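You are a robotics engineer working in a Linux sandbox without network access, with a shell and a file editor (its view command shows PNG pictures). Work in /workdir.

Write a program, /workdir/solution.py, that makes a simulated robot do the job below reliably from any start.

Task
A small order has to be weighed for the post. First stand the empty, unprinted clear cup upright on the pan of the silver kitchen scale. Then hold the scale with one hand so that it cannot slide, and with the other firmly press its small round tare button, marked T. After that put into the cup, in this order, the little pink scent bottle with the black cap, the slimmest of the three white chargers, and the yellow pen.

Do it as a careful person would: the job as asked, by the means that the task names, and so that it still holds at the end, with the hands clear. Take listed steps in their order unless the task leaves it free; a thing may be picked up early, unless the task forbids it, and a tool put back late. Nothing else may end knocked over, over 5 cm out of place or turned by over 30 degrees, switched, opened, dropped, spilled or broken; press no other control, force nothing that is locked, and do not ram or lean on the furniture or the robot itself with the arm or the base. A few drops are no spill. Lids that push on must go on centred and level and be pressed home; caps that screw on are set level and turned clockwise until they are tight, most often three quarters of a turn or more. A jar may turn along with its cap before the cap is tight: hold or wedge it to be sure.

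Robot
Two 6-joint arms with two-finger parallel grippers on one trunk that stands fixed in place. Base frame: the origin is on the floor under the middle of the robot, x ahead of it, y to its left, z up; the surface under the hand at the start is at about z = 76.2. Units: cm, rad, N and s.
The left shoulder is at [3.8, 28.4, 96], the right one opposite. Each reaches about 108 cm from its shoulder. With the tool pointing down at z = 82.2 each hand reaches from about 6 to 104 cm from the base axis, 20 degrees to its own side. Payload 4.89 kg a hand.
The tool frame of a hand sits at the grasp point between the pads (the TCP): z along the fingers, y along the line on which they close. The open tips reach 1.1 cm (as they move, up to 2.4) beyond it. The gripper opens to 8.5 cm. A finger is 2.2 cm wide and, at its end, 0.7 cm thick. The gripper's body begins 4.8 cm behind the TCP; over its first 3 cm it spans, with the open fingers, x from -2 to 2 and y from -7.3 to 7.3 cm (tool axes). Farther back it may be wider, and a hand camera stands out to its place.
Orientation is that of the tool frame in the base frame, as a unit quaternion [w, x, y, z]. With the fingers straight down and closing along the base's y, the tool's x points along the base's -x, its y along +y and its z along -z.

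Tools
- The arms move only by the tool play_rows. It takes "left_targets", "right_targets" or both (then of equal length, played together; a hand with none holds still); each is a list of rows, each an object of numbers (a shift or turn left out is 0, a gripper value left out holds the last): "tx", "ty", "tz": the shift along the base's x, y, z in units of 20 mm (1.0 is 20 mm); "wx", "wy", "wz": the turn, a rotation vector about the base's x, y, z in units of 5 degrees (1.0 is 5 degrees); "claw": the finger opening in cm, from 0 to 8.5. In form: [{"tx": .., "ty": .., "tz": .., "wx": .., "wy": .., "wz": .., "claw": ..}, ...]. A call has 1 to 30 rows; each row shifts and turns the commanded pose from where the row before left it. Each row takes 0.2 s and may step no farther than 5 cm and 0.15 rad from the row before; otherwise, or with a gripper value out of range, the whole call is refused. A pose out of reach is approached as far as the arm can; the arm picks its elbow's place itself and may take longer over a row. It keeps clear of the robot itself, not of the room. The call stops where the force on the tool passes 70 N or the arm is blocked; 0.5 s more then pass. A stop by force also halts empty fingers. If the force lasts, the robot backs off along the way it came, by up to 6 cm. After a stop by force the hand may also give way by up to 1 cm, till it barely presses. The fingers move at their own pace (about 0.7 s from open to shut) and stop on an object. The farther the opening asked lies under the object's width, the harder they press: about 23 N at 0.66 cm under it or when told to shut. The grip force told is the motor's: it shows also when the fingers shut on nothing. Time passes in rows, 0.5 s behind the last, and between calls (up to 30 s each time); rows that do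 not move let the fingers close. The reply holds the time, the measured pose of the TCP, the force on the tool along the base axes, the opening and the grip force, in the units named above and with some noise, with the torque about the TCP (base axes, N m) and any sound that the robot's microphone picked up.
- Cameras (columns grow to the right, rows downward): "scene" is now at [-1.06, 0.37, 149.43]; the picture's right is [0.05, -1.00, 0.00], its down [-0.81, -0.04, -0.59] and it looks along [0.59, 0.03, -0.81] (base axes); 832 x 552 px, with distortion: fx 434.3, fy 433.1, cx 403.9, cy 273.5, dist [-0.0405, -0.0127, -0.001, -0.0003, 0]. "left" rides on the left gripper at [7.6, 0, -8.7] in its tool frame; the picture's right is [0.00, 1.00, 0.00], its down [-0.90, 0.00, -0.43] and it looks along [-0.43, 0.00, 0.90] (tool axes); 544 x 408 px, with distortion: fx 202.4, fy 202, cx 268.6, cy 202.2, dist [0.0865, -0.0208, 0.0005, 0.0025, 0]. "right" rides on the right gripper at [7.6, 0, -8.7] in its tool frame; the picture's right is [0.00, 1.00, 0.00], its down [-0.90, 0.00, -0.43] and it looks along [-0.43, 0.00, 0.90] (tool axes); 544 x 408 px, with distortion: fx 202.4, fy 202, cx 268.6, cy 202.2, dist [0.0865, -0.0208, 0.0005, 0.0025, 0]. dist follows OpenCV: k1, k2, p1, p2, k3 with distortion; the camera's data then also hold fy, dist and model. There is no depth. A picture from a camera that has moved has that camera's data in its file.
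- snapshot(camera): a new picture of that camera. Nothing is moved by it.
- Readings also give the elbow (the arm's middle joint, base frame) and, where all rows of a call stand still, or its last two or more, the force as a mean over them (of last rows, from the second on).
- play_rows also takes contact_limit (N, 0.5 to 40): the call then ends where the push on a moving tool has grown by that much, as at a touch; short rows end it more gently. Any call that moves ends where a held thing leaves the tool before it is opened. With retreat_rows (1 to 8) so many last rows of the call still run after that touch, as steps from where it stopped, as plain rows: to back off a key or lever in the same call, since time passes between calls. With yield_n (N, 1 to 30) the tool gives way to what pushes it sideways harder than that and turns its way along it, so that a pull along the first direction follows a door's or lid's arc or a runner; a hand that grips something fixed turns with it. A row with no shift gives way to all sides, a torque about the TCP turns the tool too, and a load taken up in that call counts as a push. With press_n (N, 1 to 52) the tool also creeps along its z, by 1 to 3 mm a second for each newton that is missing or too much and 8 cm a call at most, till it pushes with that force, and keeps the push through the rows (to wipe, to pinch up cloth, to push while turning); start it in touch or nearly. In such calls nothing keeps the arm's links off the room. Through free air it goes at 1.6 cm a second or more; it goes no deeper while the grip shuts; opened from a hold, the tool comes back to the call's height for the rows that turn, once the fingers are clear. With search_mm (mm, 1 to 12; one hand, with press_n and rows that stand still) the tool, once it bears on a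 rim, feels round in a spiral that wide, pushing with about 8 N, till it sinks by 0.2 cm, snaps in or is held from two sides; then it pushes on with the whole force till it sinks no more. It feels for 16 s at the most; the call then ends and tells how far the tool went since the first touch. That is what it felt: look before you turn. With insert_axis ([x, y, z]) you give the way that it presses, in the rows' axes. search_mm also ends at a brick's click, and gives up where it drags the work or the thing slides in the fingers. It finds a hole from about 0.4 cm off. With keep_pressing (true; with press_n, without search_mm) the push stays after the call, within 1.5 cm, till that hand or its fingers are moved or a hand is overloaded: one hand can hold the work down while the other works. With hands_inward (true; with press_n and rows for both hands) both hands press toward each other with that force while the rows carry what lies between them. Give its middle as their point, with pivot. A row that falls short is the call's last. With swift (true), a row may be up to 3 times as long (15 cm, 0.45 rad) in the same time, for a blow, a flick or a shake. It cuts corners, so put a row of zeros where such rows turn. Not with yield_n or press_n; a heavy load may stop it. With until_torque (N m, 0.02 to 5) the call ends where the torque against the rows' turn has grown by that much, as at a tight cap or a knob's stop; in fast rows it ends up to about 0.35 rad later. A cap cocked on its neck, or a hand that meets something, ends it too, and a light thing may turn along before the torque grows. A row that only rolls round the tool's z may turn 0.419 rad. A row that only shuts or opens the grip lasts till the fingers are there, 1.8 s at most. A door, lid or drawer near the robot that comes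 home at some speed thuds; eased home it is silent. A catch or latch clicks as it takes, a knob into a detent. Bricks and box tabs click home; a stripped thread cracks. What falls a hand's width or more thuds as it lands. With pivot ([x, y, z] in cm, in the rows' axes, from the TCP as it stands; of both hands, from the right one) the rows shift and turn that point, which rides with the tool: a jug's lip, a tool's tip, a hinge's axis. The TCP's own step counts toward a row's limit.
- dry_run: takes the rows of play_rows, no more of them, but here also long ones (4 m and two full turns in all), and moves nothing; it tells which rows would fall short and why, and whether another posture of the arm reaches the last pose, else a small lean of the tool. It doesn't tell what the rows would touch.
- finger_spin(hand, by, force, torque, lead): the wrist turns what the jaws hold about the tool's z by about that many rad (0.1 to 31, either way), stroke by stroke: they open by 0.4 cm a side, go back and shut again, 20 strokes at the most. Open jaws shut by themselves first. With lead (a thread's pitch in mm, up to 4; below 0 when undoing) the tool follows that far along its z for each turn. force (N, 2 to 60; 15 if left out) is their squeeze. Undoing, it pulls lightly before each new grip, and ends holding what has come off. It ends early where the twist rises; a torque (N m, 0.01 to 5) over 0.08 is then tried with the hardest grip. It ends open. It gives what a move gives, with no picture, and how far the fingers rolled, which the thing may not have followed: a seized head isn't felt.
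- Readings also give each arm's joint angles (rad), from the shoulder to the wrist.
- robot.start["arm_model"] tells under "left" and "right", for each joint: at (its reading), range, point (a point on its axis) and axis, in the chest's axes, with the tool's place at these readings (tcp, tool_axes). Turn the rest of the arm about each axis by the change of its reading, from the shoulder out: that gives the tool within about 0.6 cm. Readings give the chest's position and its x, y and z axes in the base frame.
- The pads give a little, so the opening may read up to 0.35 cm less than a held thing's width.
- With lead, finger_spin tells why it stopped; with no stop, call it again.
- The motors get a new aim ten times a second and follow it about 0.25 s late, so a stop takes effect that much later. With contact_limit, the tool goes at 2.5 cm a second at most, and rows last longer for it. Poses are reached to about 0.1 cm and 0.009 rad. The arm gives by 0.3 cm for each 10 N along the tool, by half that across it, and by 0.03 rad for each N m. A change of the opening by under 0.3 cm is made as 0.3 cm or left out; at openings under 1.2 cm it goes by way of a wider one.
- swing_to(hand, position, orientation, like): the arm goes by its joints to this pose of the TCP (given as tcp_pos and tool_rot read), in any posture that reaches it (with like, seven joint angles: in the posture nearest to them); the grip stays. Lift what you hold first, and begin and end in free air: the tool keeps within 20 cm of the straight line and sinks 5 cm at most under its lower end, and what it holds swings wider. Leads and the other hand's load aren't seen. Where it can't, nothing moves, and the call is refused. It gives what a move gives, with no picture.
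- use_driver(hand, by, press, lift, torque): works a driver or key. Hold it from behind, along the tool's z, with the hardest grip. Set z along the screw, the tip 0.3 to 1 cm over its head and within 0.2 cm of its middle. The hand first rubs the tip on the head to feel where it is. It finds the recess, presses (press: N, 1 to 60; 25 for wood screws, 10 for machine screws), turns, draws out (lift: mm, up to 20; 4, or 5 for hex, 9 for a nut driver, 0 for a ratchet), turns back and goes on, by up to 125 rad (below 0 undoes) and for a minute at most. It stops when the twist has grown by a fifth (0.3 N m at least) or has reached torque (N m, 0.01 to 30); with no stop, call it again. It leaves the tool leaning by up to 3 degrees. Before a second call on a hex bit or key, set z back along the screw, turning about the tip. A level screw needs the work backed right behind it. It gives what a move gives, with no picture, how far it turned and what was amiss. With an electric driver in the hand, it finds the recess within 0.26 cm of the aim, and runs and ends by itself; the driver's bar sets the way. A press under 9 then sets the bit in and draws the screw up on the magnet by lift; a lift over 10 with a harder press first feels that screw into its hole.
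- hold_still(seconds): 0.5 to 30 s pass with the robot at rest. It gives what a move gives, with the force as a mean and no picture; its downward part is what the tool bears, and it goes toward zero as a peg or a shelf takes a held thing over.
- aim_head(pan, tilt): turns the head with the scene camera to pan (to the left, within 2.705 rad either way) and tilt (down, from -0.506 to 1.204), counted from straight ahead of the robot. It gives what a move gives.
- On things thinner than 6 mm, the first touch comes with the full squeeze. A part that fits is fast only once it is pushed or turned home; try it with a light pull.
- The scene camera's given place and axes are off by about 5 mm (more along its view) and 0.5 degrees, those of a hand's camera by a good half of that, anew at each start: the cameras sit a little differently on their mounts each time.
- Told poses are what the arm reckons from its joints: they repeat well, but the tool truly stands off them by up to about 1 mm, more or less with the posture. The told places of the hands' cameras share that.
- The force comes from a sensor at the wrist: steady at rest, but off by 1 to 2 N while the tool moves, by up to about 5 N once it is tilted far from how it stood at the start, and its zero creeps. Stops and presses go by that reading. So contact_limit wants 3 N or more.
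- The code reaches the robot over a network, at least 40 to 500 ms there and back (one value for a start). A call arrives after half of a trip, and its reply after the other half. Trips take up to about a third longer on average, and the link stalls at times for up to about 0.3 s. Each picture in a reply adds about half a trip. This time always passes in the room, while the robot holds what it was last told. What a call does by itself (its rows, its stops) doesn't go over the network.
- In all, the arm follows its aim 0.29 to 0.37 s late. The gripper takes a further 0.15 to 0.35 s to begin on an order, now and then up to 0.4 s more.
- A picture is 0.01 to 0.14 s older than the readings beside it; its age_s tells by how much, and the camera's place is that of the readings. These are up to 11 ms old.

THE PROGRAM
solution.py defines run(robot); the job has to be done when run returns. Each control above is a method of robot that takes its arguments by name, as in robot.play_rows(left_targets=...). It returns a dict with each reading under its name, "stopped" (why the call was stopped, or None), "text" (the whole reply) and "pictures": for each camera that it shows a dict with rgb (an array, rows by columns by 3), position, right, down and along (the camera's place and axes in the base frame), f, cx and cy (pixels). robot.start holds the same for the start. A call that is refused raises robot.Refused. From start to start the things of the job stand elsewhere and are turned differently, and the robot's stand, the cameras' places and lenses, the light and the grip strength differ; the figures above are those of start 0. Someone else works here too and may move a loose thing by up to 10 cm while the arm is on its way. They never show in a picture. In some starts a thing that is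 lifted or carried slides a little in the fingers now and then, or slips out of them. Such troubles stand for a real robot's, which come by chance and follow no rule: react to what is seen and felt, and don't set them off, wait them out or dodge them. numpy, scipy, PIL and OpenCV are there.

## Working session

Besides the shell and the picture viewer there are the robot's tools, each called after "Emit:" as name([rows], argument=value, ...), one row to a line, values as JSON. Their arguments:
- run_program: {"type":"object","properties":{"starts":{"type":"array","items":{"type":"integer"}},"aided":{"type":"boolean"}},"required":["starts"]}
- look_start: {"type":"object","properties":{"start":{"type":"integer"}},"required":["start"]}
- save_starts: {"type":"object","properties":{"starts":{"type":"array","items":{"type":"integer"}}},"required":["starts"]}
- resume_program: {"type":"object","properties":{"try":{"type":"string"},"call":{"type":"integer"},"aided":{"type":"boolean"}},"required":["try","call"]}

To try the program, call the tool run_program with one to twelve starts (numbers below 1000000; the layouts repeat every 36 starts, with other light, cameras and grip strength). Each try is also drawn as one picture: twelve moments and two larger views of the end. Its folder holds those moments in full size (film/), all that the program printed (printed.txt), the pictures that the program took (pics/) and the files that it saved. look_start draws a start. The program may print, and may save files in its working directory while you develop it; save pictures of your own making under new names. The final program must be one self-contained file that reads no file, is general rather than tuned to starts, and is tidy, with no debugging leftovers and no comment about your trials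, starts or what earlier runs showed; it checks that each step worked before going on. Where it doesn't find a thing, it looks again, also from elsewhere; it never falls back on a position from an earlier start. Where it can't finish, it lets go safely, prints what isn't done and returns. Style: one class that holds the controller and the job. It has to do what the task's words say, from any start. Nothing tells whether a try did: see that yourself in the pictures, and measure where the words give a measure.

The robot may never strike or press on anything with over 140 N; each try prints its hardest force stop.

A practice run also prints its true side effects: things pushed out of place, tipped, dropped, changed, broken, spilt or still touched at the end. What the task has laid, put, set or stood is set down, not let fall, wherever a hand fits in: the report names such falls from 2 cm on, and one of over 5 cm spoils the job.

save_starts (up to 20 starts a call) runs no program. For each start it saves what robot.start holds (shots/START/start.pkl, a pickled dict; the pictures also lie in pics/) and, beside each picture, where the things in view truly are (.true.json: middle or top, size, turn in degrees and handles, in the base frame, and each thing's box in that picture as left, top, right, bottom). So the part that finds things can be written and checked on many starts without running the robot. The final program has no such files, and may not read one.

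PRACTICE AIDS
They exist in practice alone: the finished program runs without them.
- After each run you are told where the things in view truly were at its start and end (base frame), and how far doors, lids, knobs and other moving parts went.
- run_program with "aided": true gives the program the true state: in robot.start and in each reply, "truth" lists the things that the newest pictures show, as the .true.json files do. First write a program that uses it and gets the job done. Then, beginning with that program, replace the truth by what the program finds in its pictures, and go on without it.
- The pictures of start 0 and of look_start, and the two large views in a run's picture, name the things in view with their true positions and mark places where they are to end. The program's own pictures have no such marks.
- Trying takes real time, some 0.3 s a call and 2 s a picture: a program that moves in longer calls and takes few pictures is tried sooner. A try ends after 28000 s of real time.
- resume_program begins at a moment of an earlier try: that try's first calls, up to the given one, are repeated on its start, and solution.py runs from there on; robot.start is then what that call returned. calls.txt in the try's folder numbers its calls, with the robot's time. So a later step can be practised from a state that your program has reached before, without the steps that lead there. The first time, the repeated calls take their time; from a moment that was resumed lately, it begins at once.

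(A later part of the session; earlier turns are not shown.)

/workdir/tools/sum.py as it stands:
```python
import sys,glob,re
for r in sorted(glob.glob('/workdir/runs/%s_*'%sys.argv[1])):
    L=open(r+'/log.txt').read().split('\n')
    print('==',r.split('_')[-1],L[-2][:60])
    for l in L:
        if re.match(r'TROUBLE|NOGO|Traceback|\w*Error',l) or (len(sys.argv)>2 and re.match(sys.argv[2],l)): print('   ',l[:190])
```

Emit:
run_program(starts=[1116,1117,1118,1119,1120,1121,1122,1123], aided=true)

```text
start 1116: the program ran to its end; ended at 1716 s after 763 calls; force stops 0; side effects: none; picture: runs/022_start1116/film.png
truly, at the start (base frame, cm): plain clear cup middle [41.7, -31.1, 82.9], turned 120.0 degrees; kitchen scale pan top [29.3, -12.1, 78.0], turned 171.0 degrees; kitchen scale middle [29.6, -10.3, 77.1], turned 171.0 degrees; kitchen scale tare button middle [25.6, -0.9, 78.1], slid to -0.0 (shut 0.0, open 0.2); pink scent bottle middle [83.4, 37.2, 79.2], turned -90.0 degrees; slim white charger middle [59.7, 29.1, 79.6], turned 180.0 degrees; yellow pen middle [92.5, 29.9, 84.4], turned -91.0 degrees; small white charger middle [59.3, 20.4, 80.5], turned 80.0 degrees; long coiled cable middle [58.5, 20.0, 80.0], turned -90.0 degrees; spray button middle [80.7, 32.0, 98.0], slid to -0.0 (shut 0.0, open 0.6); gum packet middle [58.4, -17.9, 76.9], turned -97.0 degrees; gum packet middle [61.3, -17.9, 76.9], turned -94.0 degrees; gum packet middle [55.5, -17.9, 76.9], turned -92.0 degrees; narrow coiled cable middle [53.7, 22.5, 78.4], turned 90.0 degrees; gum packet middle [52.6, -17.9, 76.9], turned -93.0 degrees; big white charger middle [66.5, 25.8, 81.2], turned -149.0 degrees
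truly, at the end (base frame, cm): plain clear cup middle [29.3, -12.1, 84.7], turned 119.0 degrees; kitchen scale pan top [29.3, -12.1, 78.0], turned 171.0 degrees; kitchen scale middle [29.6, -10.3, 77.1], turned 171.0 degrees; kitchen scale tare button middle [25.6, -0.9, 78.1], slid to -0.0 (shut 0.0, open 0.2); pink scent bottle middle [30.4, -14.0, 81.4], turned -89.0 degrees; slim white charger middle [28.3, -10.2, 81.4], turned -57.0 degrees; yellow pen middle [85.7, 29.3, 81.1], turned -23.0 degrees; big mostly teal gum bag middle [65.1, 44.1, 82.5], turned -90.0 degrees; gum packet middle [66.2, 62.5, 82.3], turned -62.0 degrees; calculator middle [57.0, -58.0, 77.2], turned -98.0 degrees; flat empty bag middle [56.1, -44.0, 76.4]; gum packet middle [69.2, 61.0, 82.5], turned -72.0 degrees; gum packet middle [63.3, 59.0, 78.3], turned 150.0 degrees; gum packet middle [68.3, 62.6, 82.0], turned 170.0 degrees; gum packet middle [62.9, 64.2, 79.5], turned -74.0 degrees; gum packet middle [68.1, 61.9, 81.2], turned 140.0 degrees
truly, parts that move: kitchen scale tare button slides from 0 (shut) to 2 (open) mm: -0 at the start, -0 to -0 on the way, -0 at the end; spray button slides from 0 (shut) to 6 (open) mm: -0 at the start, -0 to -0 on the way, -0 at the end
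Could not yet put the slim white charger into the cup: the slim white charger was dropped for practice.
Could not yet put the slim white charger into the cup: the slim white charger slipped out of the fingers.
Could not yet put the yellow pen into the cup: the yellow pen was dropped for practice.
Could not yet put the yellow pen into the cup: the yellow pen has moved.
Could not yet put the yellow pen into the cup: the yellow pen is nowhere to be seen.
Not done: put the yellow pen into the cup.

start 1117: the program ran to its end; ended at 472 s after 240 calls; force stops 0; side effects: none; picture: runs/022_start1117/film.png
truly, at the start (base frame, cm): plain clear cup middle [35.1, -34.1, 82.9], turned 21.0 degrees; kitchen scale pan top [31.9, 2.5, 78.0], turned 152.0 degrees; kitchen scale middle [32.7, 4.1, 77.1], turned 152.0 degrees; kitchen scale tare button middle [31.8, 14.3, 78.1], slid to -0.0 (shut 0.0, open 0.2); pink scent bottle middle [83.4, 37.2, 79.2], turned -90.0 degrees; slim white charger middle [59.7, 29.1, 79.6], turned 180.0 degrees; yellow pen middle [92.5, 29.9, 84.4], turned -91.0 degrees; spray button middle [80.7, 32.0, 98.0], slid to -0.0 (shut 0.0, open 0.6); narrow coiled cable middle [53.7, 22.5, 78.4], turned 90.0 degrees; small white charger middle [59.3, 20.4, 80.5], turned 80.0 degrees; long coiled cable middle [58.5, 20.0, 80.0], turned -90.0 degrees; black mouse middle [57.2, 35.1, 78.0], turned -87.0 degrees; flat white case middle [54.4, 22.8, 77.3], turned -90.0 degrees; lime plastic token middle [48.2, 22.4, 76.4], turned -90.0 degrees; big white charger middle [66.5, 25.8, 81.2], turned -149.0 degrees; big mostly teal gum bag middle [65.1, 44.1, 82.5], turned -90.0 degrees
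truly, at the end (base frame, cm): plain clear cup middle [32.0, 2.6, 84.7], turned 34.0 degrees; kitchen scale middle [32.7, 4.1, 77.1], turned 152.0 degrees; kitchen scale tare button middle [31.8, 14.3, 78.1], slid to -0.0 (shut 0.0, open 0.2); pink scent bottle middle [30.6, 2.6, 81.5], turned -39.0 degrees; slim white charger middle [33.1, 1.3, 81.6], turned -116.0 degrees; yellow pen middle [29.0, 2.4, 85.7], turned -140.0 degrees; big mostly teal gum bag middle [65.1, 44.1, 82.5], turned -90.0 degrees; gum packet middle [66.2, 62.5, 82.3], turned -62.0 degrees; calculator middle [57.0, -58.0, 77.2], turned -98.0 degrees; flat empty bag middle [56.1, -44.0, 76.4]; gum packet middle [69.2, 61.0, 82.5], turned -72.0 degrees; gum packet middle [63.3, 59.0, 78.3], turned 150.0 degrees; gum packet middle [62.9, 64.2, 79.5], turned -74.0 degrees; gum packet middle [68.1, 61.9, 81.2], turned 140.0 degrees; gum packet middle [65.7, 64.2, 80.3], turned 118.0 degrees; gum packet middle [61.1, 65.5, 78.3], turned -159.0 degrees
truly, parts that move: kitchen scale tare button slides from 0 (shut) to 2 (open) mm: -0 at the start, -0 to -0 on the way, -0 at the end; spray button slides from 0 (shut) to 6 (open) mm: -0 at the start, -0 to -0 on the way, -0 at the end
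Could not yet put the slim white charger into the cup: the slim white charger was dropped for practice.
Could not yet put the yellow pen into the cup: the yellow pen was dropped for practice.
The order is weighed.

start 1118: the program ran to its end; ended at 583 s after 328 calls; force stops 0; side effects: scent vial/cap was dropped, not set down; picture: runs/022_start1118/film.png
truly, at the start (base frame, cm): plain clear cup middle [34.2, -28.5, 82.9], turned -136.0 degrees; kitchen scale pan top [28.9, -7.0, 78.0], turned 81.0 degrees; kitchen scale middle [30.7, -7.3, 77.1], turned 81.0 degrees; kitchen scale tare button middle [40.0, -3.2, 78.1], slid to -0.0 (shut 0.0, open 0.2); pink scent bottle middle [83.4, 32.2, 79.2], turned -90.0 degrees; slim white charger middle [59.7, 24.1, 79.6], turned 180.0 degrees; yellow pen middle [92.5, 24.9, 84.4], turned -91.0 degrees; spray button middle [80.7, 27.0, 98.0], slid to -0.0 (shut 0.0, open 0.6); small white charger middle [59.3, 15.4, 80.5], turned 80.0 degrees; long coiled cable middle [58.5, 15.0, 80.0], turned -90.0 degrees; narrow coiled cable middle [53.7, 17.5, 78.4], turned 90.0 degrees; big white charger middle [66.5, 20.8, 81.2], turned -149.0 degrees; flat white case middle [54.4, 17.8, 77.3], turned -90.0 degrees; magenta basket middle [62.7, 16.4, 79.9], turned -90.0 degrees; silver tin middle [60.4, 12.8, 77.9], turned -90.0 degrees; charger cable plug middle [70.1, 23.0, 81.2], turned -149.0 degrees
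truly, at the end (base frame, cm): plain clear cup middle [29.1, -7.1, 84.7], turned -141.0 degrees; kitchen scale middle [30.7, -7.3, 77.1], turned 81.0 degrees; kitchen scale tare button middle [40.0, -3.2, 78.1], slid to -0.0 (shut 0.0, open 0.2); pink scent bottle middle [62.4, 1.4, 77.5], turned -90.0 degrees; slim white charger middle [60.2, 21.4, 79.6], turned 174.0 degrees; yellow pen middle [92.5, 24.9, 84.4], turned -91.0 degrees; gum packet middle [66.2, 57.5, 82.3], turned -62.0 degrees; gum packet middle [62.9, 59.2, 79.5], turned -74.0 degrees; flat empty bag middle [56.1, -49.0, 76.4]; gum packet middle [69.2, 56.0, 82.5], turned -72.0 degrees; gum packet middle [65.7, 59.2, 80.3], turned 118.0 degrees; gum packet middle [63.3, 54.0, 78.3], turned 150.0 degrees; gum packet middle [68.1, 56.9, 81.2], turned 140.0 degrees; gum packet middle [61.1, 60.5, 78.3], turned -159.0 degrees; big mostly teal gum bag middle [65.0, 39.1, 82.5], turned -90.0 degrees; gum packet middle [58.9, 64.1, 78.3], turned 177.0 degrees
truly, parts that move: kitchen scale tare button slides from 0 (shut) to 2 (open) mm: -0 at the start, -0 to -0 on the way, -0 at the end; spray button slides from 0 (shut) to 6 (open) mm: -0 at the start, -0 to -0 on the way, -0 at the end
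Could not yet stand the cup on the scale: the cup has moved.
Could not yet put the pink scent bottle into the cup: the pink scent bottle was dropped for practice.
Could not yet put the pink scent bottle into the cup: something is in the way at the pink scent bottle.
Could not yet put the pink scent bottle into the cup: something is in the way at the pink scent bottle.
Could not yet put the pink scent bottle into the cup: something is in the way at the pink scent bottle.
Could not yet put the pink scent bottle into the cup: something is in the way at the pink scent bottle.
Could not yet put the pink scent bottle into the cup: something is in the way at the pink scent bottle.
Not done: put the pink scent bottle into the cup; put the slim white charger into the cup; put the yellow pen into the cup.

start 1119: the program ran to its end; ended at 1303 s after 711 calls; force stops 0; side effects: scent vial/cap was dropped, not set down; picture: runs/022_start1119/film.png
truly, at the start (base frame, cm): 
truly, at the end (base frame, cm): plain clear cup middle [33.2, 12.6, 84.7], turned -85.0 degrees; kitchen scale middle [34.0, 10.6, 77.1], turned 16.0 degrees; kitchen scale tare button middle [41.7, 3.9, 78.1], slid to -0.0 (shut 0.0, open 0.2); pink scent bottle middle [78.4, 31.1, 79.7], turned 83.0 degrees; slim white charger middle [64.7, 34.1, 79.6], turned -180.0 degrees; yellow pen middle [97.5, 34.9, 84.4], turned -91.0 degrees; big mostly teal gum bag middle [70.0, 49.2, 82.5], turned -90.0 degrees; calculator middle [62.0, -53.0, 77.2], turned -98.0 degrees; black mouse middle [62.2, 40.1, 78.0], turned -87.0 degrees; flat empty bag middle [61.1, -39.0, 76.4]; gum packet middle [71.1, 67.5, 82.3], turned -62.0 degrees; gum packet middle [68.3, 64.0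, 78.3], turned 150.0 degrees; gum packet middle [67.8, 69.2, 79.5], turned -74.0 degrees; gum packet middle [74.2, 66.0, 82.5], turned -72.0 degrees; gum packet middle [72.4, 60.0, 78.3], turned -130.0 degrees; gum packet middle [73.0, 66.9, 81.2], turned 140.0 degrees
truly, parts that move: kitchen scale tare button slides from 0 (shut) to 2 (open) mm: -0 at the start, -0 to -0 on the way, -0 at the end; spray button slides from 0 (shut) to 6 (open) mm: -0 at the start, -0 to -0 on the way, -0 at the end
Could not yet put the pink scent bottle into the cup: the pink scent bottle was dropped for practice.
Could not yet put the pink scent bottle into the cup: the pink scent bottle has moved.
Could not yet put the pink scent bottle into the cup: something is in the way at the pink scent bottle.
Could not yet put the pink scent bottle into the cup: something is in the way at the pink scent bottle.
Could not yet put the pink scent bottle into the cup: something is in the way at the pink scent bottle.
Could not yet put the pink scent bottle into the cup: something is in the way at the pink scent bottle.
Not done: put the pink scent bottle into the cup; put the slim white charger into the cup; put the yellow pen into the cup.

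start 1120: the program ran to its end; ended at 728 s after 374 calls; force stops 0; side effects: cup high tipped; picture: runs/022_start1120/film.png
truly, at the start (base frame, cm): plain clear cup middle [47.0, -48.5, 82.9], turned -3.0 degrees; kitchen scale pan top [41.9, -22.6, 78.0], turned -164.0 degrees; kitchen scale middle [41.4, -20.9, 77.1], turned -164.0 degrees; kitchen scale tare button middle [33.7, -14.2, 78.1], slid to -0.0 (shut 0.0, open 0.2); pink scent bottle middle [88.4, 32.2, 79.2], turned -90.0 degrees; slim white charger middle [64.7, 24.1, 79.6], turned 180.0 degrees; yellow pen middle [97.5, 24.9, 84.4], turned -91.0 degrees; spray button middle [85.7, 27.0, 98.0], slid to -0.0 (shut 0.0, open 0.6); small white charger middle [64.3, 15.4, 80.5], turned 80.0 degrees; long coiled cable middle [63.5, 15.0, 80.0], turned -90.0 degrees; big white charger middle [71.5, 20.9, 81.2], turned -149.0 degrees; narrow coiled cable middle [58.7, 17.5, 78.4], turned 90.0 degrees; charger cable plug middle [75.1, 23.0, 81.2], turned -149.0 degrees; magenta basket middle [67.7, 16.4, 79.9], turned -90.0 degrees; vitamin box middle [75.0, 12.2, 81.4], turned -93.0 degrees; flat white case middle [59.4, 17.8, 77.3], turned -90.0 degrees
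truly, at the end (base frame, cm): plain clear cup middle [42.5, -33.3, 82.1], turned -7.0 degrees; kitchen scale pan top [41.9, -22.6, 78.0], turned -164.0 degrees; kitchen scale middle [41.4, -20.9, 77.1], turned -164.0 degrees; kitchen scale tare button middle [33.7, -14.2, 78.1], slid to -0.0 (shut 0.0, open 0.2); pink scent bottle middle [88.4, 32.2, 79.2], turned -90.0 degrees; slim white charger middle [64.7, 24.1, 79.6], turned 180.0 degrees; yellow pen middle [97.5, 24.9, 84.4], turned -91.0 degrees; flat empty bag middle [61.1, -49.0, 76.4]; gum packet middle [71.1, 57.5, 82.3], turned -62.0 degrees; gum packet middle [67.8, 59.2, 79.5], turned -74.0 degrees; gum packet middle [63.8, 64.1, 78.3], turned 177.0 degrees; gum packet middle [66.1, 60.5, 78.3], turned -159.0 degrees; gum packet middle [68.3, 54.0, 78.3], turned 150.0 degrees; calculator middle [62.0, -63.0, 77.2], turned -98.0 degrees; big mostly teal gum bag middle [70.0, 39.2, 82.5], turned -90.0 degrees; gum packet middle [74.2, 56.0, 82.5], turned -72.0 degrees
truly, parts that move: kitchen scale tare button slides from 0 (shut) to 2 (open) mm: -0 at the start, -0 to -0 on the way, -0 at the end; spray button slides from 0 (shut) to 6 (open) mm: -0 at the start, -0 to -0 on the way, -0 at the end
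Could not yet stand the cup on the scale: the cup has moved.
Could not yet stand the cup on the scale: the clear cup slipped out of the fingers.
Could not yet stand the cup on the scale: the clear cup is nowhere to be seen.
Not done: stand the cup on the scale; tare the scale; put the pink scent bottle into the cup; put the slim white charger into the cup; put the yellow pen into the cup.

start 1121: the program ran to its end; ended at 1314 s after 629 calls; force stops 0; side effects: scent vial/cap was dropped, not set down; picture: runs/022_start1121/film.png
truly, at the start (base frame, cm): plain clear cup middle [29.4, -29.8, 82.9], turned -171.0 degrees; kitchen scale pan top [32.0, 7.0, 78.0], turned -173.0 degrees; kitchen scale middle [31.8, 8.8, 77.1], turned -173.0 degrees; kitchen scale tare button middle [25.3, 16.6, 78.1], slid to -0.0 (shut 0.0, open 0.2); pink scent bottle middle [83.4, 37.2, 79.2], turned -90.0 degrees; slim white charger middle [59.7, 29.1, 79.6], turned 180.0 degrees; yellow pen middle [92.5, 29.9, 84.4], turned -91.0 degrees; spray button middle [80.7, 32.0, 98.0], slid to -0.0 (shut 0.0, open 0.6); big mostly teal gum bag middle [65.0, 44.2, 82.5], turned -90.0 degrees; black mouse middle [57.2, 35.1, 78.0], turned -87.0 degrees; big white charger middle [66.5, 25.9, 81.2], turned -149.0 degrees; gum packet middle [66.1, 62.5, 82.3], turned -62.0 degrees; charger cable plug middle [70.1, 28.0, 81.2], turned -149.0 degrees; gum packet middle [69.2, 61.0, 82.5], turned -72.0 degrees; mixed gum bag middle [75.3, 45.0, 80.8], turned -90.0 degrees; gum packet middle [67.4, 55.0, 78.3], turned -130.0 degrees
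truly, at the end (base frame, cm): plain clear cup middle [32.0, 6.7, 84.7], turned -170.0 degrees; kitchen scale middle [31.8, 8.8, 77.1], turned -173.0 degrees; kitchen scale tare button middle [25.3, 16.6, 78.1], slid to -0.0 (shut 0.0, open 0.2); pink scent bottle middle [33.1, 6.2, 83.7], turned 31.0 degrees; slim white charger middle [37.1, 13.7, 79.0], turned -131.0 degrees; yellow pen middle [58.5, 13.5, 79.8], turned -63.0 degrees; big mostly teal gum bag middle [65.0, 44.2, 82.5], turned -90.0 degrees; gum packet middle [66.1, 62.5, 82.3], turned -62.0 degrees; calculator middle [57.0, -58.0, 77.2], turned -98.0 degrees; flat empty bag middle [56.1, -44.0, 76.4]; gum packet middle [69.2, 61.0, 82.5], turned -72.0 degrees; gum packet middle [63.3, 59.0, 78.3], turned 150.0 degrees; gum packet middle [62.8, 64.2, 79.5], turned -74.0 degrees; gum packet middle [68.0, 61.9, 81.2], turned 140.0 degrees; gum packet middle [65.7, 64.2, 80.3], turned 118.0 degrees; gum packet middle [61.1, 65.5, 78.3], turned -159.0 degrees
truly, parts that move: kitchen scale tare button slides from 0 (shut) to 2 (open) mm: -0 at the start, -0 to -0 on the way, -0 at the end; spray button slides from 0 (shut) to 6 (open) mm: -0 at the start, -0 to -0 on the way, -0 at the end
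Could not yet put the pink scent bottle into the cup: the pink scent bottle was dropped for practice.
Could not yet put the slim white charger into the cup: the slim white charger was dropped for practice.
Could not yet put the yellow pen into the cup: the yellow pen was dropped for practice.
Could not yet put the yellow pen into the cup: the yellow pen has moved.
Could not yet put the yellow pen into the cup: the yellow pen is nowhere to be seen.
Not done: put the yellow pen into the cup.

start 1122: the program ran to its end; ended at 664 s after 353 calls; force stops 0; side effects: pen tipped; pen was pushed out of place; pen was pushed out of place; picture: runs/022_start1122/film.png
truly, at the start (base frame, cm): plain clear cup middle [38.4, -42.5, 82.9], turned 84.0 degrees; kitchen scale pan top [33.3, -4.5, 78.0], turned 174.0 degrees; kitchen scale middle [33.5, -2.7, 77.1], turned 174.0 degrees; kitchen scale tare button middle [29.0, 6.5, 78.1], slid to -0.0 (shut 0.0, open 0.2); pink scent bottle middle [83.4, 37.2, 79.2], turned -90.0 degrees; slim white charger middle [59.7, 29.1, 79.6], turned 180.0 degrees; yellow pen middle [92.5, 29.9, 84.4], turned -91.0 degrees; small white charger middle [59.3, 20.4, 80.5], turned 80.0 degrees; long coiled cable middle [58.5, 20.0, 80.0], turned -90.0 degrees; spray button middle [80.7, 32.0, 98.0], slid to -0.0 (shut 0.0, open 0.6); narrow coiled cable middle [53.7, 22.5, 78.4], turned 90.0 degrees; big white charger middle [66.5, 25.8, 81.2], turned -149.0 degrees; magenta basket middle [62.7, 21.4, 79.9], turned -90.0 degrees; flat white case middle [54.4, 22.8, 77.3], turned -90.0 degrees; silver tin middle [60.4, 17.8, 77.9], turned -90.0 degrees; vitamin box middle [70.0, 17.2, 81.4], turned -93.0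 degrees
truly, at the end (base frame, cm): plain clear cup middle [32.9, -3.9, 84.7], turned 79.0 degrees; kitchen scale middle [33.5, -2.7, 77.1], turned 174.0 degrees; kitchen scale tare button middle [29.0, 6.5, 78.1], slid to -0.0 (shut 0.0, open 0.2); pink scent bottle middle [34.2, -5.6, 81.4], turned -65.0 degrees; slim white charger middle [32.5, -3.6, 79.4], turned -145.0 degrees; yellow pen middle [32.4, -6.5, 85.5], turned -170.0 degrees; big mostly teal gum bag middle [65.1, 44.1, 82.5], turned -90.0 degrees; gum packet middle [66.2, 62.5, 82.3], turned -62.0 degrees; calculator middle [57.0, -58.0, 77.2], turned -98.0 degrees; flat empty bag middle [56.1, -44.0, 76.4]; gum packet middle [69.2, 61.0, 82.5], turned -72.0 degrees; gum packet middle [63.3, 59.0, 78.3], turned 150.0 degrees; gum packet middle [62.9, 64.2, 79.5], turned -74.0 degrees; gum packet middle [68.1, 61.9, 81.2], turned 140.0 degrees; gum packet middle [65.7, 64.2, 80.3], turned 118.0 degrees; gum packet middle [61.1, 65.5, 78.3], turned -159.0 degrees
truly, parts that move: kitchen scale tare button slides from 0 (shut) to 2 (open) mm: -0 at the start, -0 to -0 on the way, -0 at the end; spray button slides from 0 (shut) to 6 (open) mm: -0 at the start, -0 to -0 on the way, -0 at the end
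Could not yet put the slim white charger into the cup: the slim white charger was dropped for practice.
Could not yet put the yellow pen into the cup: the yellow pen was dropped for practice.
Could not yet put the yellow pen into the cup: the yellow pen has moved.
The order is weighed.

start 1123: the program ran to its end; ended at 537 s after 303 calls; force stops 0; side effects: scent vial/cap was dropped, not set down; picture: runs/022_start1123/film.png
truly, at the start (base frame, cm): plain clear cup middle [44.4, -27.1, 82.9], turned -10.0 degrees; kitchen scale pan top [38.1, 0.7, 78.0], turned -136.0 degrees; kitchen scale middle [36.9, 2.0, 77.1], turned -136.0 degrees; kitchen scale tare button middle [27.0, 4.4, 78.1], slid to -0.0 (shut 0.0, open 0.2); pink scent bottle middle [88.4, 37.2, 79.2], turned -90.0 degrees; slim white charger middle [64.7, 29.1, 79.6], turned 180.0 degrees; yellow pen middle [97.5, 29.9, 84.4], turned -91.0 degrees; gum packet middle [60.5, -17.9, 76.9], turned -92.0 degrees; gum packet middle [57.6, -17.9, 76.9], turned -93.0 degrees; gum packet middle [63.4, -17.9, 76.9], turned -97.0 degrees; gum packet middle [60.5, -12.0, 76.9], turned -83.0 degrees; gum packet middle [66.3, -17.9, 76.9], turned -94.0 degrees; gum packet middle [57.6, -12.0, 76.9], turned -81.0 degrees; white gum tray middle [62.0, -12.0, 77.7], turned -90.0 degrees; gum packet middle [63.4, -12.0, 76.9], turned -92.0 degrees; gum packet middle [66.3, -12.0, 76.9], turned -95.0 degrees
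truly, at the end (base frame, cm): plain clear cup middle [35.7, 2.7, 84.7], turned -9.0 degrees; kitchen scale pan top [38.1, 0.7, 78.0], turned -136.0 degrees; kitchen scale middle [36.9, 2.0, 77.1], turned -136.0 degrees; kitchen scale tare button middle [27.0, 4.4, 78.1], slid to -0.0 (shut 0.0, open 0.2); pink scent bottle middle [58.2, 25.6, 79.8], turned -2.0 degrees; slim white charger middle [64.2, 29.3, 79.6], turned -179.0 degrees; yellow pen middle [97.5, 29.9, 84.4], turned -91.0 degrees; big mostly teal gum bag middle [70.1, 44.1, 82.5], turned -90.0 degrees; calculator middle [62.0, -58.0, 77.2], turned -98.0 degrees; flat empty bag middle [61.1, -44.0, 76.4]; gum packet middle [71.2, 62.5, 82.3], turned -62.0 degrees; black scent cap middle [58.2, 29.7, 80.6], turned -2.0 degrees; gum packet middle [68.3, 59.0, 78.3], turned 150.0 degrees; gum packet middle [67.9, 64.2, 79.5], turned -74.0 degrees; gum packet middle [74.2, 61.0, 82.5], turned -72.0 degrees; gum packet middle [66.1, 65.5, 78.3], turned -159.0 degrees
truly, parts that move: kitchen scale tare button slides from 0 (shut) to 2 (open) mm: -0 at the start, -0 to -0 on the way, -0 at the end; spray button slides from 0 (shut) to 6 (open) mm: -0 at the start, -0 to -0 on the way, -0 at the end
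Could not yet put the pink scent bottle into the cup: the pink scent bottle was dropped for practice.
Could not yet put the pink scent bottle into the cup: something is in the way at the pink scent bottle.
Could not yet put the pink scent bottle into the cup: something is in the way at the pink scent bottle.
Could not yet put the pink scent bottle into the cup: something is in the way at the pink scent bottle.
Could not yet put the pink scent bottle into the cup: something is in the way at the pink scent bottle.
Could not yet put the pink scent bottle into the cup: something is in the way at the pink scent bottle.
Not done: put the pink scent bottle into the cup; put the slim white charger into the cup; put the yellow pen into the cup.
```

```bash
cd /workdir && python tools/sum.py 022 'FORCED|GRASP' | cut -c1-220
```

```text
== start1116 END t 1715.3 cpu 650.96
    GRASP pink scent bottle 0.71 [83.33 37.33 79.48] [-0.02 -0.02 1.0] -> [82.86 38.08 84.81] z [0.23 -0.52 -0.82] y [0.93 0.37 0.03] w 2.5 cost 0.51
    GRASP slim white charger 0.81 [60.43 29.11 79.83] [-1.0 0.01 -0.0] -> [59.63 29.12 81.13] z [0.0 0.0 -1.0] y [-1.0 0.01 0.0] w 6.0 cost 4.2
    FORCED slim white charger [45.41 15.51 96.9]
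    TROUBLE RuntimeError('the slim white charger was dropped for practice')
    GRASP slim white charger 0.78 [30.57 21.42 77.48] [-0.49 -0.87 -0.0] -> [30.15 20.68 78.95] z [0.25 0.44 -0.87] y [-0.87 0.49 -0.0] w 2.6 cost 8.21
    TROUBLE RuntimeError('the slim white charger slipped out of the fingers')
    GRASP slim white charger 0.79 [29.93 21.52 77.7] [-0.08 -1.0 -0.0] -> [29.87 20.67 79.17] z [0.04 0.5 -0.87] y [-1.0 0.08 -0.0] w 2.6 cost 4.96
    GRASP yellow pen 0.89 [92.89 28.93 89.82] [0.1 -0.19 0.98] -> [92.49 28.44 91.33] z [0.23 0.3 -0.93] y [-0.35 0.91 0.21] w 1.1 cost 0.15
    FORCED yellow pen [87.6 22.38 109.49]
    TROUBLE RuntimeError('the yellow pen was dropped for practice')
    TROUBLE RuntimeError('the yellow pen has moved')
    TROUBLE LookupError('the yellow pen is nowhere to be seen')
== start1117 END t 471.9 cpu 155.76
    GRASP pink scent bottle 0.67 [83.29 37.1 79.79] [-0.04 -0.01 1.0] -> [82.89 37.94 85.11] z [0.15 -0.55 -0.82] y [0.98 0.21 0.04] w 2.5 cost 0.51
    GRASP slim white charger 0.86 [60.54 28.91 79.66] [-1.0 0.0 0.0] -> [59.74 28.91 80.96] z [0.0 0.0 -1.0] y [-1.0 0.0 0.0] w 6.0 cost 2.93
    FORCED slim white charger [32.92 5.31 96.46]
    TROUBLE RuntimeError('the slim white charger was dropped for practice')
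    GRASP yellow pen 0.91 [93.04 28.88 89.73] [0.12 -0.19 0.98] -> [92.34 28.2 91.05] z [0.41 0.41 -0.81] y [-0.44 0.87 0.22] w 1.1 cost 0.38
    FORCED yellow pen [78.3 9.42 108.93]
    TROUBLE RuntimeError('the yellow pen was dropped for practice')
    GRASP yellow pen 0.81 [71.11 16.02 83.8] [-0.61 0.79 -0.04] -> [70.45 16.88 85.05] z [0.41 -0.53 -0.74] y [0.79 0.61 -0.0] w 1.1 cost 1.16
== start1118 END t 582.8 cpu 198.8
    TROUBLE RuntimeError('the cup has moved')
    GRASP pink scent bottle 0.73 [83.34 32.3 79.44] [-0.02 -0.02 1.0] -> [83.02 33.07 84.77] z [0.16 -0.54 -0.83] y [0.97 0.26 0.02] w 2.5 cost 0.49
    FORCED pink scent bottle [55.29 2.3 107.62]
    TROUBLE RuntimeError('the pink scent bottle was dropped for practice')
    GRASP pink scent bottle 0.88 [62.55 2.1 77.09] [1.0 0.03 -0.08] -> [60.12 1.45 79.37] z [0.4 0.37 -0.84] y [0.01 0.91 0.41] w 2.5 cost 11.77
    TROUBLE RuntimeError('something is in the way at the pink scent bottle')
    GRASP pink scent bottle 0.87 [62.61 2.1 76.95] [1.0 0.03 -0.02] -> [60.07 2.31 79.18] z [0.46 -0.17 -0.87] y [0.04 -0.98 0.21] w 2.5 cost 17.61
    TROUBLE RuntimeError('something is in the way at the pink scent bottle')
    GRASP pink scent bottle 0.45 [62.67 1.84 76.77] [1.0 -0.0 -0.1] -> [60.25 1.54 79.19] z [0.38 0.18 -0.9] y [-0.02 -0.98 -0.21] w 2.5 cost 11.67
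    TROUBLE RuntimeError('something is in the way at the pink scent bottle')
    GRASP pink scent bottle 0.42 [62.61 1.8 76.92] [0.99 -0.01 -0.12] -> [60.22 1.24 79.37] z [0.37 0.36 -0.86] y [0.06 0.91 0.4] w 2.5 cost 11.33
    TROUBLE RuntimeError('something is in the way at the pink scent bottle')
    GRASP pink scent bottle 0.43 [62.59 1.39 76.95] [0.99 -0.03 -0.16] -> [60.29 1.75 79.18] z [0.32 -0.19 -0.93] y [0.0 -0.98 0.21] w 2.5 cost 14.97
    TROUBLE RuntimeError('something is in the way at the pink scent bottle')
== start1119 END t 1303.1 cpu 560.84
    GRASP pink scent bottle 0.74 [88.47 42.2 79.36] [-0.03 -0.03 1.0] -> [88.1 42.95 84.69] z [0.15 -0.54 -0.83] y [0.97 0.22 0.04] w 2.5 cost 0.66
    FORCED pink scent bottle [78.53 25.39 109.32]
    TROUBLE RuntimeError('the pink scent bottle was dropped for practice')
    GRASP pink scent bottle 0.38 [78.66 30.6 79.35] [0.11 -0.51 0.85] -> [79.27 27.72 84.12] z [-0.11 0.51 -0.85] y [-0.97 0.15 0.21] w 2.5 cost 0.43
    TROUBLE RuntimeError('the pink scent bottle has moved')
    GRASP pink scent bottle 0.4 [78.62 30.64 78.88] [0.12 -0.51 0.85] -> [79.39 28.28 83.83] z [-0.19 0.19 -0.96] y [-0.97 0.13 0.21] w 2.5 cost 0.81
    TROUBLE RuntimeError('something is in the way at the pink scent bottle')
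    GRASP pink scent bottle 0.5 [78.69 30.85 79.43] [0.17 -0.56 0.81] -> [79.48 28.22 84.25] z [-0.08 0.25 -0.96] y [-0.96 -0.29 -0.0] w 2.5 cost 2.47
    TROUBLE RuntimeError('something is in the way at the pink scent bottle')
    GRASP pink scent bottle 0.57 [78.52 31.07 79.92] [0.15 -0.53 0.84] -> [79.14 27.71 84.29] z [-0.01 0.77 -0.63] y [0.91 -0.25 -0.32] w 2.5 cost 1.92
    TROUBLE RuntimeError('something is in the way at the pink scent bottle')
    GRASP pink scent bottle 0.5 [78.5 31.11 79.97] [0.16 -0.55 0.82] -> [78.64 28.61 84.76] z [0.3 0.18 -0.94] y [0.65 0.69 0.34] w 2.5 cost 4.62
    TROUBLE RuntimeError('something is in the way at the pink scent bottle')
== start1120 END t 727.7 cpu 278.35
    TROUBLE RuntimeError('the cup has moved')
    TROUBLE RuntimeError('the clear cup slipped out of the fingers')
    TROUBLE LookupError('the clear cup is nowhere to be seen')
== start1121 END t 1313.5 cpu 518.57
    GRASP pink scent bottle 0.68 [83.39 37.12 79.89] [-0.05 -0.02 1.0] -> [82.92 37.93 85.21] z [0.18 -0.54 -0.82] y [0.97 0.24 0.05] w 2.5 cost 0.51
    FORCED pink scent bottle [67.02 1.11 109.83]
    TROUBLE RuntimeError('the pink scent bottle was dropped for practice')
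    GRASP pink scent bottle 0.77 [74.11 3.64 77.6] [0.83 0.55 -0.06] -> [71.82 2.11 78.99] z [0.5 0.33 -0.8] y [0.55 -0.83 0.0] w 2.5 cost 1.89
    GRASP slim white charger 0.84 [60.52 28.94 80.13] [-1.0 0.01 -0.0] -> [59.72 28.95 81.43] z [0.0 0.0 -1.0] y [-1.0 0.01 0.0] w 6.0 cost 4.1
    FORCED slim white charger [35.99 10.35 96.51]
    TROUBLE RuntimeError('the slim white charger was dropped for practice')
    GRASP yellow pen 0.92 [93.03 28.84 89.98] [0.13 -0.19 0.97] -> [92.34 28.14 91.3] z [0.41 0.42 -0.81] y [-0.45 0.87 0.23] w 1.1 cost 0.38
    FORCED yellow pen [62.84 2.71 109.61]
    TROUBLE RuntimeError('the yellow pen was dropped for practice')
    GRASP yellow pen 0.59 [86.35 -10.33 85.66] [0.25 -0.97 -0.09] -> [83.4 1.3 87.69] z [0.19 -0.74 -0.64] y [0.97 0.25 -0.0] w 1.1 cost 0.95
    TROUBLE RuntimeError('the yellow pen has moved')
    TROUBLE LookupError('the yellow pen is nowhere to be seen')
== start1122 END t 664.3 cpu 226.54
    GRASP pink scent bottle 0.68 [83.14 37.17 79.84] [-0.05 -0.02 1.0] -> [82.62 37.95 85.15] z [0.19 -0.54 -0.82] y [0.96 0.26 0.06] w 2.5 cost 0.5
    GRASP slim white charger 0.82 [60.44 29.0 79.68] [-1.0 0.0 -0.01] -> [59.64 29.0 80.98] z [0.0 0.0 -1.0] y [-1.0 0.0 0.0] w 6.0 cost 4.21
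    FORCED slim white charger [39.78 7.11 97.04]
    TROUBLE RuntimeError('the slim white charger was dropped for practice')
    GRASP slim white charger 0.73 [37.25 19.17 77.02] [0.5 -0.87 0.0] -> [37.65 18.48 78.35] z [0.0 0.0 -1.0] y [-0.5 0.87 0.0] w 6.0 cost 2.34
    GRASP yellow pen 0.89 [92.94 28.76 89.73] [0.09 -0.18 0.98] -> [92.54 28.28 91.24] z [0.23 0.29 -0.93] y [-0.34 0.92 0.2] w 1.1 cost 0.15
    FORCED yellow pen [93.67 26.18 102.53]
    TROUBLE RuntimeError('the yellow pen was dropped for practice')
    GRASP yellow pen 0.79 [95.28 31.65 88.51] [0.45 -0.0 0.89] -> [94.73 32.76 89.62] z [0.31 -0.66 -0.69] y [0.66 0.67 -0.34] w 1.1 cost 9.84
    TROUBLE RuntimeError('the yellow pen has moved')
    GRASP yellow pen 0.82 [95.25 31.59 88.75] [0.5 -0.01 0.87] -> [94.59 32.48 89.99] z [0.38 -0.52 -0.76] y [0.52 0.8 -0.29] w 1.1 cost 10.12
== start1123 END t 536.8 cpu 177.43
    GRASP pink scent bottle 0.75 [88.44 37.25 79.16] [-0.04 -0.03 1.0] -> [88.15 38.03 84.5] z [0.09 -0.55 -0.83] y [0.99 0.11 0.04] w 2.5 cost 0.58
    FORCED pink scent bottle [58.41 23.8 109.29]
    TROUBLE RuntimeError('the pink scent bottle was dropped for practice')
    GRASP pink scent bottle 0.86 [58.6 25.65 79.33] [0.02 0.98 0.18] -> [58.69 30.07 81.58] z [-0.01 -0.3 -0.95] y [-1.0 0.02 -0.0] w 2.5 cost 4.94
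    TROUBLE RuntimeError('something is in the way at the pink scent bottle')
    GRASP pink scent bottle 0.87 [58.4 25.69 79.51] [0.01 0.98 0.21] -> [58.45 30.04 81.91] z [-0.0 -0.27 -0.96] y [-1.0 0.01 -0.0] w 2.5 cost 8.02
    TROUBLE RuntimeError('something is in the way at the pink scent bottle')
    GRASP pink scent bottle 0.88 [58.41 25.64 79.33] [0.01 0.98 0.19] -> [57.75 30.4 81.27] z [0.44 -0.52 -0.73] y [-0.81 0.12 -0.58] w 2.5 cost 10.76
    TROUBLE RuntimeError('something is in the way at the pink scent bottle')
    GRASP pink scent bottle 0.84 [58.18 25.73 79.45] [-0.0 0.98 0.22] -> [58.18 30.06 81.88] z [0.0 -0.26 -0.96] y [-1.0 -0.0 -0.0] w 2.5 cost 11.72
    TROUBLE RuntimeError('something is in the way at the pink scent bottle')
    GRASP pink scent bottle 0.85 [58.17 25.74 79.49] [-0.0 0.98 0.22] -> [57.61 30.77 81.37] z [0.34 -0.7 -0.63] y [-0.81 0.12 -0.57] w 2.5 cost 13.61
    TROUBLE RuntimeError('something is in the way at the pink scent bottle')
```

```bash
cd /workdir && grep -v snap runs/022_start1120/log.txt | sed -n '/STEP stand/,$p' | head -90 | cut -c1-200
```

```text
STEP stand the cup on the scale
DETECT scale 1 0.98 [41.38 -22.27 78.0] [-0.96 -0.27 -0.0] | 0.51 [64.19 -19.26 78.0] [-1.0 -0.01 -0.0] | 0.48 [73.25 14.48 78.0] [0.23 0.97 0.0]
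go r [39.35 -17.68 105.0] [-0.01 -0.0 -1.0] e0.07 F [0.7 0.7 0.4] w 8.52 t 53.9 
go r [42.27 -22.92 105.0] [0.0 0.0 -1.0] e0.08 F [-0.1 1.0 -0.4] w 8.52 t 56.0 
go r [36.44 -22.74 105.0] [0.0 -0.01 -1.0] e0.07 F [0.0 1.2 0.0] w 8.52 t 58.0 
DETECT scale 3 0.89 [41.54 -20.89 78.0] [-0.96 -0.28 -0.0]
go r [48.0 -52.0 112.0] [-0.0 0.0 -1.0] e0.07 F [-1.5 1.5 -0.3] w 8.52 t 67.3 
DETECT clear cup 1 0.43 [47.28 -50.21 89.55]  | 0.32 [74.24 10.52 89.55]  | 0.25 [82.17 3.41 91.35] 
go r [50.98 -45.85 105.0] [0.0 -0.0 -1.0] e0.05 F [0.6 -0.2 0.8] w 8.52 t 73.4 
go r [49.81 -51.73 105.0] [0.0 0.0 -1.0] e0.04 F [-0.3 1.0 0.0] w 8.52 t 75.4 
go r [45.49 -47.81 105.0] [-0.01 0.0 -1.0] e0.04 F [0.4 0.9 0.2] w 8.52 t 77.3 
DETECT clear cup 3 0.71 [47.12 -48.61 89.84]  | 0.13 [36.62 -48.04 89.65]  | 0.12 [55.18 -55.45 89.56] 
PLAN cost 0.62
go r [48.39 -43.88 105.0] [-0.03 -0.11 -0.99] e0.06 F [0.2 0.4 -0.2] w 4.0 t 86.5 
go r [48.39 -43.88 94.84] [-0.03 -0.11 -0.99] e0.04 F [0.4 0.9 -0.2] w 4.0 t 88.3 
      TRUTH plain clear cup [47.0 -48.5 82.9] -> [41.7 -50.8 82.9] -2.0 0
TRACK clear cup 5.7 0.82 [41.88 -50.84 89.84]
TROUBLE RuntimeError('the cup has moved')
go l [48.0 52.0 112.0] [0.0 0.0 -1.0] e0.06 F [-1.0 0.4 -0.3] w 8.52 t 90.2 
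go r [48.37 -43.92 105.0] [-0.03 -0.11 -0.99] e0.04 F [-0.6 0.4 -0.3] w 4.0 t 92.0 
go r [48.0 -52.0 112.0] [0.0 0.0 -1.0] e0.11 F [0.2 1.1 -0.4] w 4.0 t 93.6 
STEP stand the cup on the scale
go r [39.38 -16.35 105.0] [0.0 -0.01 -1.0] e0.08 F [0.6 0.8 -0.4] w 8.52 t 97.0 
go r [42.44 -21.51 105.0] [-0.0 0.0 -1.0] e0.07 F [0.7 1.1 -0.7] w 8.52 t 99.0 
go r [36.61 -21.49 105.0] [0.0 0.0 -1.0] e0.04 F [1.0 0.4 0.1] w 8.52 t 100.9 
DETECT scale 3 0.90 [41.52 -20.86 78.0] [-0.96 -0.28 -0.0]
go r [45.82 -46.67 105.0] [0.0 -0.0 -1.0] e0.11 F [0.0 0.5 -0.2] w 8.52 t 110.0 
go r [44.38 -52.49 105.0] [-0.01 0.0 -1.0] e0.10 F [0.5 1.4 0.2] w 8.52 t 111.9 
go r [40.25 -48.38 105.0] [0.01 -0.0 -1.0] e0.02 F [0.2 0.9 0.5] w 8.52 t 113.9 
DETECT clear cup 3 0.82 [41.84 -50.91 89.83]  | 0.13 [31.48 -49.17 91.36]  | 0.13 [33.29 -56.78 91.35] 
PLAN cost 0.73
go r [43.1 -46.17 105.0] [-0.03 -0.11 -0.99] e0.09 F [-0.3 0.1 0.3] w 3.96 t 123.0 
go r [43.1 -46.17 94.83] [-0.03 -0.11 -0.99] e0.07 F [0.8 0.6 0.0] w 3.96 t 124.8 
TRACK clear cup 0.06 0.7 [41.78 -50.89 89.83]
go r [43.04 -46.15 93.33] [-0.03 -0.11 -0.99] e0.06 F [1.0 0.6 0.1] w 3.96 t 126.7 
go r [43.04 -46.15 88.83] [-0.03 -0.11 -0.99] e0.05 F [0.1 1.2 0.4] w 3.96 t 129.5 
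TRACK clear cup 0.06 0.67 [41.74 -50.84 89.83]
grip right 0 0.33 36.7 [0.0, 0.2, 0.2]
go r [43.01 -46.14 92.51] [-0.03 -0.11 -0.99] e0.02 F [0.6 0.7 -1.3] w 0.33 t 134.1 
go r [43.15 -41.0 93.12] [-0.03 -0.11 -0.99] e0.04 F [0.2 0.5 -0.3] w 0.33 t 135.6 
go r [43.29 -17.85 93.12] [-0.03 -0.11 -0.99] e8.03 F [1.2 0.8 -0.6] w 0.0 t 137.5 stopped in row 6 (right hand): the held thing left the tool; the commanded pose is now the measured one
TROUBLE RuntimeError('the clear cup slipped out of the fingers')
go l [48.0 52.0 112.0] [0.0 0.0 -1.0] e0.05 F [-0.7 0.5 -0.1] w 8.52 t 138.7 
go r [43.25 -25.86 105.0] [-0.03 -0.11 -0.99] e0.04 F [0.0 1.0 -0.1] w 0.0 t 140.6 
go r [48.0 -52.0 112.0] [0.0 -0.0 -1.0] e0.03 F [-0.4 1.4 0.3] w 0.0 t 143.1 
STEP stand the cup on the scale
go r [39.35 -16.33 105.0] [0.0 -0.0 -1.0] e0.13 F [0.2 0.4 -0.7] w 8.52 t 146.5 
go r [42.42 -21.49 105.0] [-0.01 0.01 -1.0] e0.08 F [0.6 0.1 -0.1] w 8.52 t 148.5 
go r [36.59 -21.46 105.0] [0.0 -0.0 -1.0] e0.04 F [0.2 0.9 -0.4] w 8.52 t 150.5 
DETECT scale 3 0.80 [41.55 -20.86 78.0] [-0.96 -0.28 -0.0] | 0.60 [42.48 -24.12 78.0] [-0.96 -0.28 -0.0]
go r [45.69 -46.67 105.0] [-0.01 -0.0 -1.0] e0.07 F [1.2 1.3 -0.4] w 8.52 t 159.4 
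      TRUTH plain clear cup [41.7 -50.8 82.9] -> [42.5 -33.3 82.1] -7.0 66
go r [44.25 -52.49 105.0] [0.01 0.0 -1.0] e0.09 F [-0.1 1.1 -0.5] w 8.52 t 161.4 
go r [40.11 -48.38 105.0] [-0.0 -0.01 -1.0] e0.05 F [0.3 0.6 0.3] w 8.52 t 163.3 
DETECT clear cup 3 0.13 [28.76 -53.46 91.45]  | 0.13 [54.78 -61.48 89.55]  | 0.13 [27.8 -58.86 91.34] 
go r [47.45 -50.18 105.0] [0.0 0.0 -1.0] e0.06 F [0.1 0.8 -0.3] w 8.52 t 172.0 
go r [42.6 -53.71 105.0] [0.0 0.01 -1.0] e0.08 F [0.1 0.9 -0.2] w 8.52 t 174.0 
go r [42.08 -47.91 105.0] [-0.0 -0.01 -1.0] e0.03 F [0.1 0.0 0.5] w 8.52 t 176.0 
DETECT clear cup 3 0.16 [27.78 -61.58 91.36]  | 0.15 [27.77 -56.7 91.33]  | 0.13 [29.01 -48.91 89.67] 
go r [42.08 -45.11 105.0] [-0.0 -0.0 -1.0] e0.05 F [1.0 0.3 0.1] w 8.52 t 185.7 
go r [44.72 -50.49 105.0] [-0.0 0.01 -1.0] e0.06 F [0.3 0.7 -1.0] w 8.52 t 187.6 
go r [38.91 -50.0 105.0] [0.0 0.0 -1.0] e0.09 F [1.0 0.8 -0.4] w 8.52 t 189.5 
DETECT clear cup 3 0.14 [54.4 -56.36 89.64]  | 0.11 [49.78 -54.9 91.51]  | 0.11 [28.64 -51.37 89.61] 
go r [48.0 -52.0 112.0] [-0.01 -0.01 -1.0] e0.06 F [-0.1 0.1 0.1] w 8.52 t 197.1 
DETECT clear cup 1 0.32 [74.23 10.52 89.55]  | 0.27 [65.67 8.97 91.35]  | 0.25 [82.16 3.39 91.35] 
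go l [70.22 6.86 105.0] [0.28 -0.13 -0.95] e0.04 F [-0.6 0.6 0.0] w 8.52 t 205.4 
go l [72.73 12.31 105.0] [0.28 -0.13 -0.95] e0.02 F [-0.1 -0.6 -0.2] w 8.52 t 207.4 
go l [66.94 11.68 105.0] [0.29 -0.13 -0.95] e0.02 F [0.6 -1.0 0.2] w 8.52 t 209.5 
DETECT clear cup 3 0.20 [63.43 13.65 91.51]  | 0.16 [67.47 13.68 91.53]  | 0.16 [71.65 13.0 89.68] 
go l [65.18 8.93 105.0] [0.19 0.05 -0.98] e0.07 F [0.5 0.3 0.3] w 8.52 t 217.8 
go l [63.75 14.76 105.0] [0.19 0.04 -0.98] e0.07 F [-0.6 -0.2 1.4] w 8.52 t 219.8 
go l [59.61 10.66 105.0] [0.2 0.05 -0.98] e0.09 F [0.1 0.2 -0.1] w 8.52 t 221.7 
DETECT clear cup 3 0.18 [69.91 12.01 89.57]  | 0.16 [61.76 13.8 89.56]  | 0.14 [67.12 16.71 91.42] 
go l [63.18 4.63 105.0] [0.21 -0.11 -0.97] e0.07 F [-0.5 0.7 1.0] w 8.52 t 231.0 
go l [66.09 9.88 105.0] [0.21 -0.12 -0.97] e0.08 F [-0.1 -0.7 -0.3] w 8.52 t 232.9 
go l [60.26 9.68 105.0] [0.22 -0.12 -0.97] e0.09 F [0.0 0.1 0.4] w 8.52 t 234.9 
DETECT clear cup 3 0.18 [57.66 13.01 91.41]  | 0.18 [61.62 12.97 91.44]  | 0.17 [75.72 13.01 89.59] 
go l [48.0 52.0 112.0] [0.0 -0.0 -1.0] e0.17 F [0.3 -0.3 -0.5] w 8.52 t 244.6 
go r [41.71 -21.09 105.0] [0.0 0.0 -1.0] e0.04 F [0.5 -0.5 -0.4] w 8.52 t 247.8 
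go r [44.1 -26.6 105.0] [-0.0 0.0 -1.0] e0.12 F [0.3 0.8 0.4] w 8.52 t 249.7 
go r [38.32 -25.83 105.0] [0.0 0.0 -1.0] e0.03 F [0.4 0.4 -0.6] w 8.52 t 251.7 
DETECT clear cup 3 0.14 [49.23 -20.41 91.42]  | 0.14 [53.63 -20.81 89.49]  | 0.11 [31.62 -32.64 89.66] 
go r [45.69 -46.67 105.0] [-0.0 -0.0 -1.0] e0.07 F [-0.3 0.3 0.4] w 8.52 t 259.7 
go r [44.25 -52.49 105.0] [0.0 0.01 -1.0] e0.05 F [0.5 0.7 -0.8] w 8.52 t 261.6 
go r [40.11 -48.38 105.0] [0.0 -0.01 -1.0] e0.03 F [0.9 0.8 0.0] w 8.52 t 263.6 
DETECT clear cup 3 0.14 [52.91 -61.24 91.41]  | 0.13 [28.94 -54.29 89.47]  | 0.12 [28.62 -59.09 91.39] 
go r [48.0 -52.0 112.0] [0.0 0.0 -1.0] e0.06 F [0.3 0.9 -0.9] w 8.52 t 270.9 
go l [54.0 28.0 110.0] [0.17 0.0 -0.99] e0.08 F [0.3 0.3 0.9] w 8.52 t 273.4 
go l [62.0 8.0 108.0] [0.12 0.18 -0.98] e0.07 F [-0.4 0.1 0.1] w 8.52 t 276.8 
go l [76.0 14.0 113.0] [0.38 0.26 -0.89] e0.08 F [-1.1 0.6 0.7] w 8.52 t 279.4 
```

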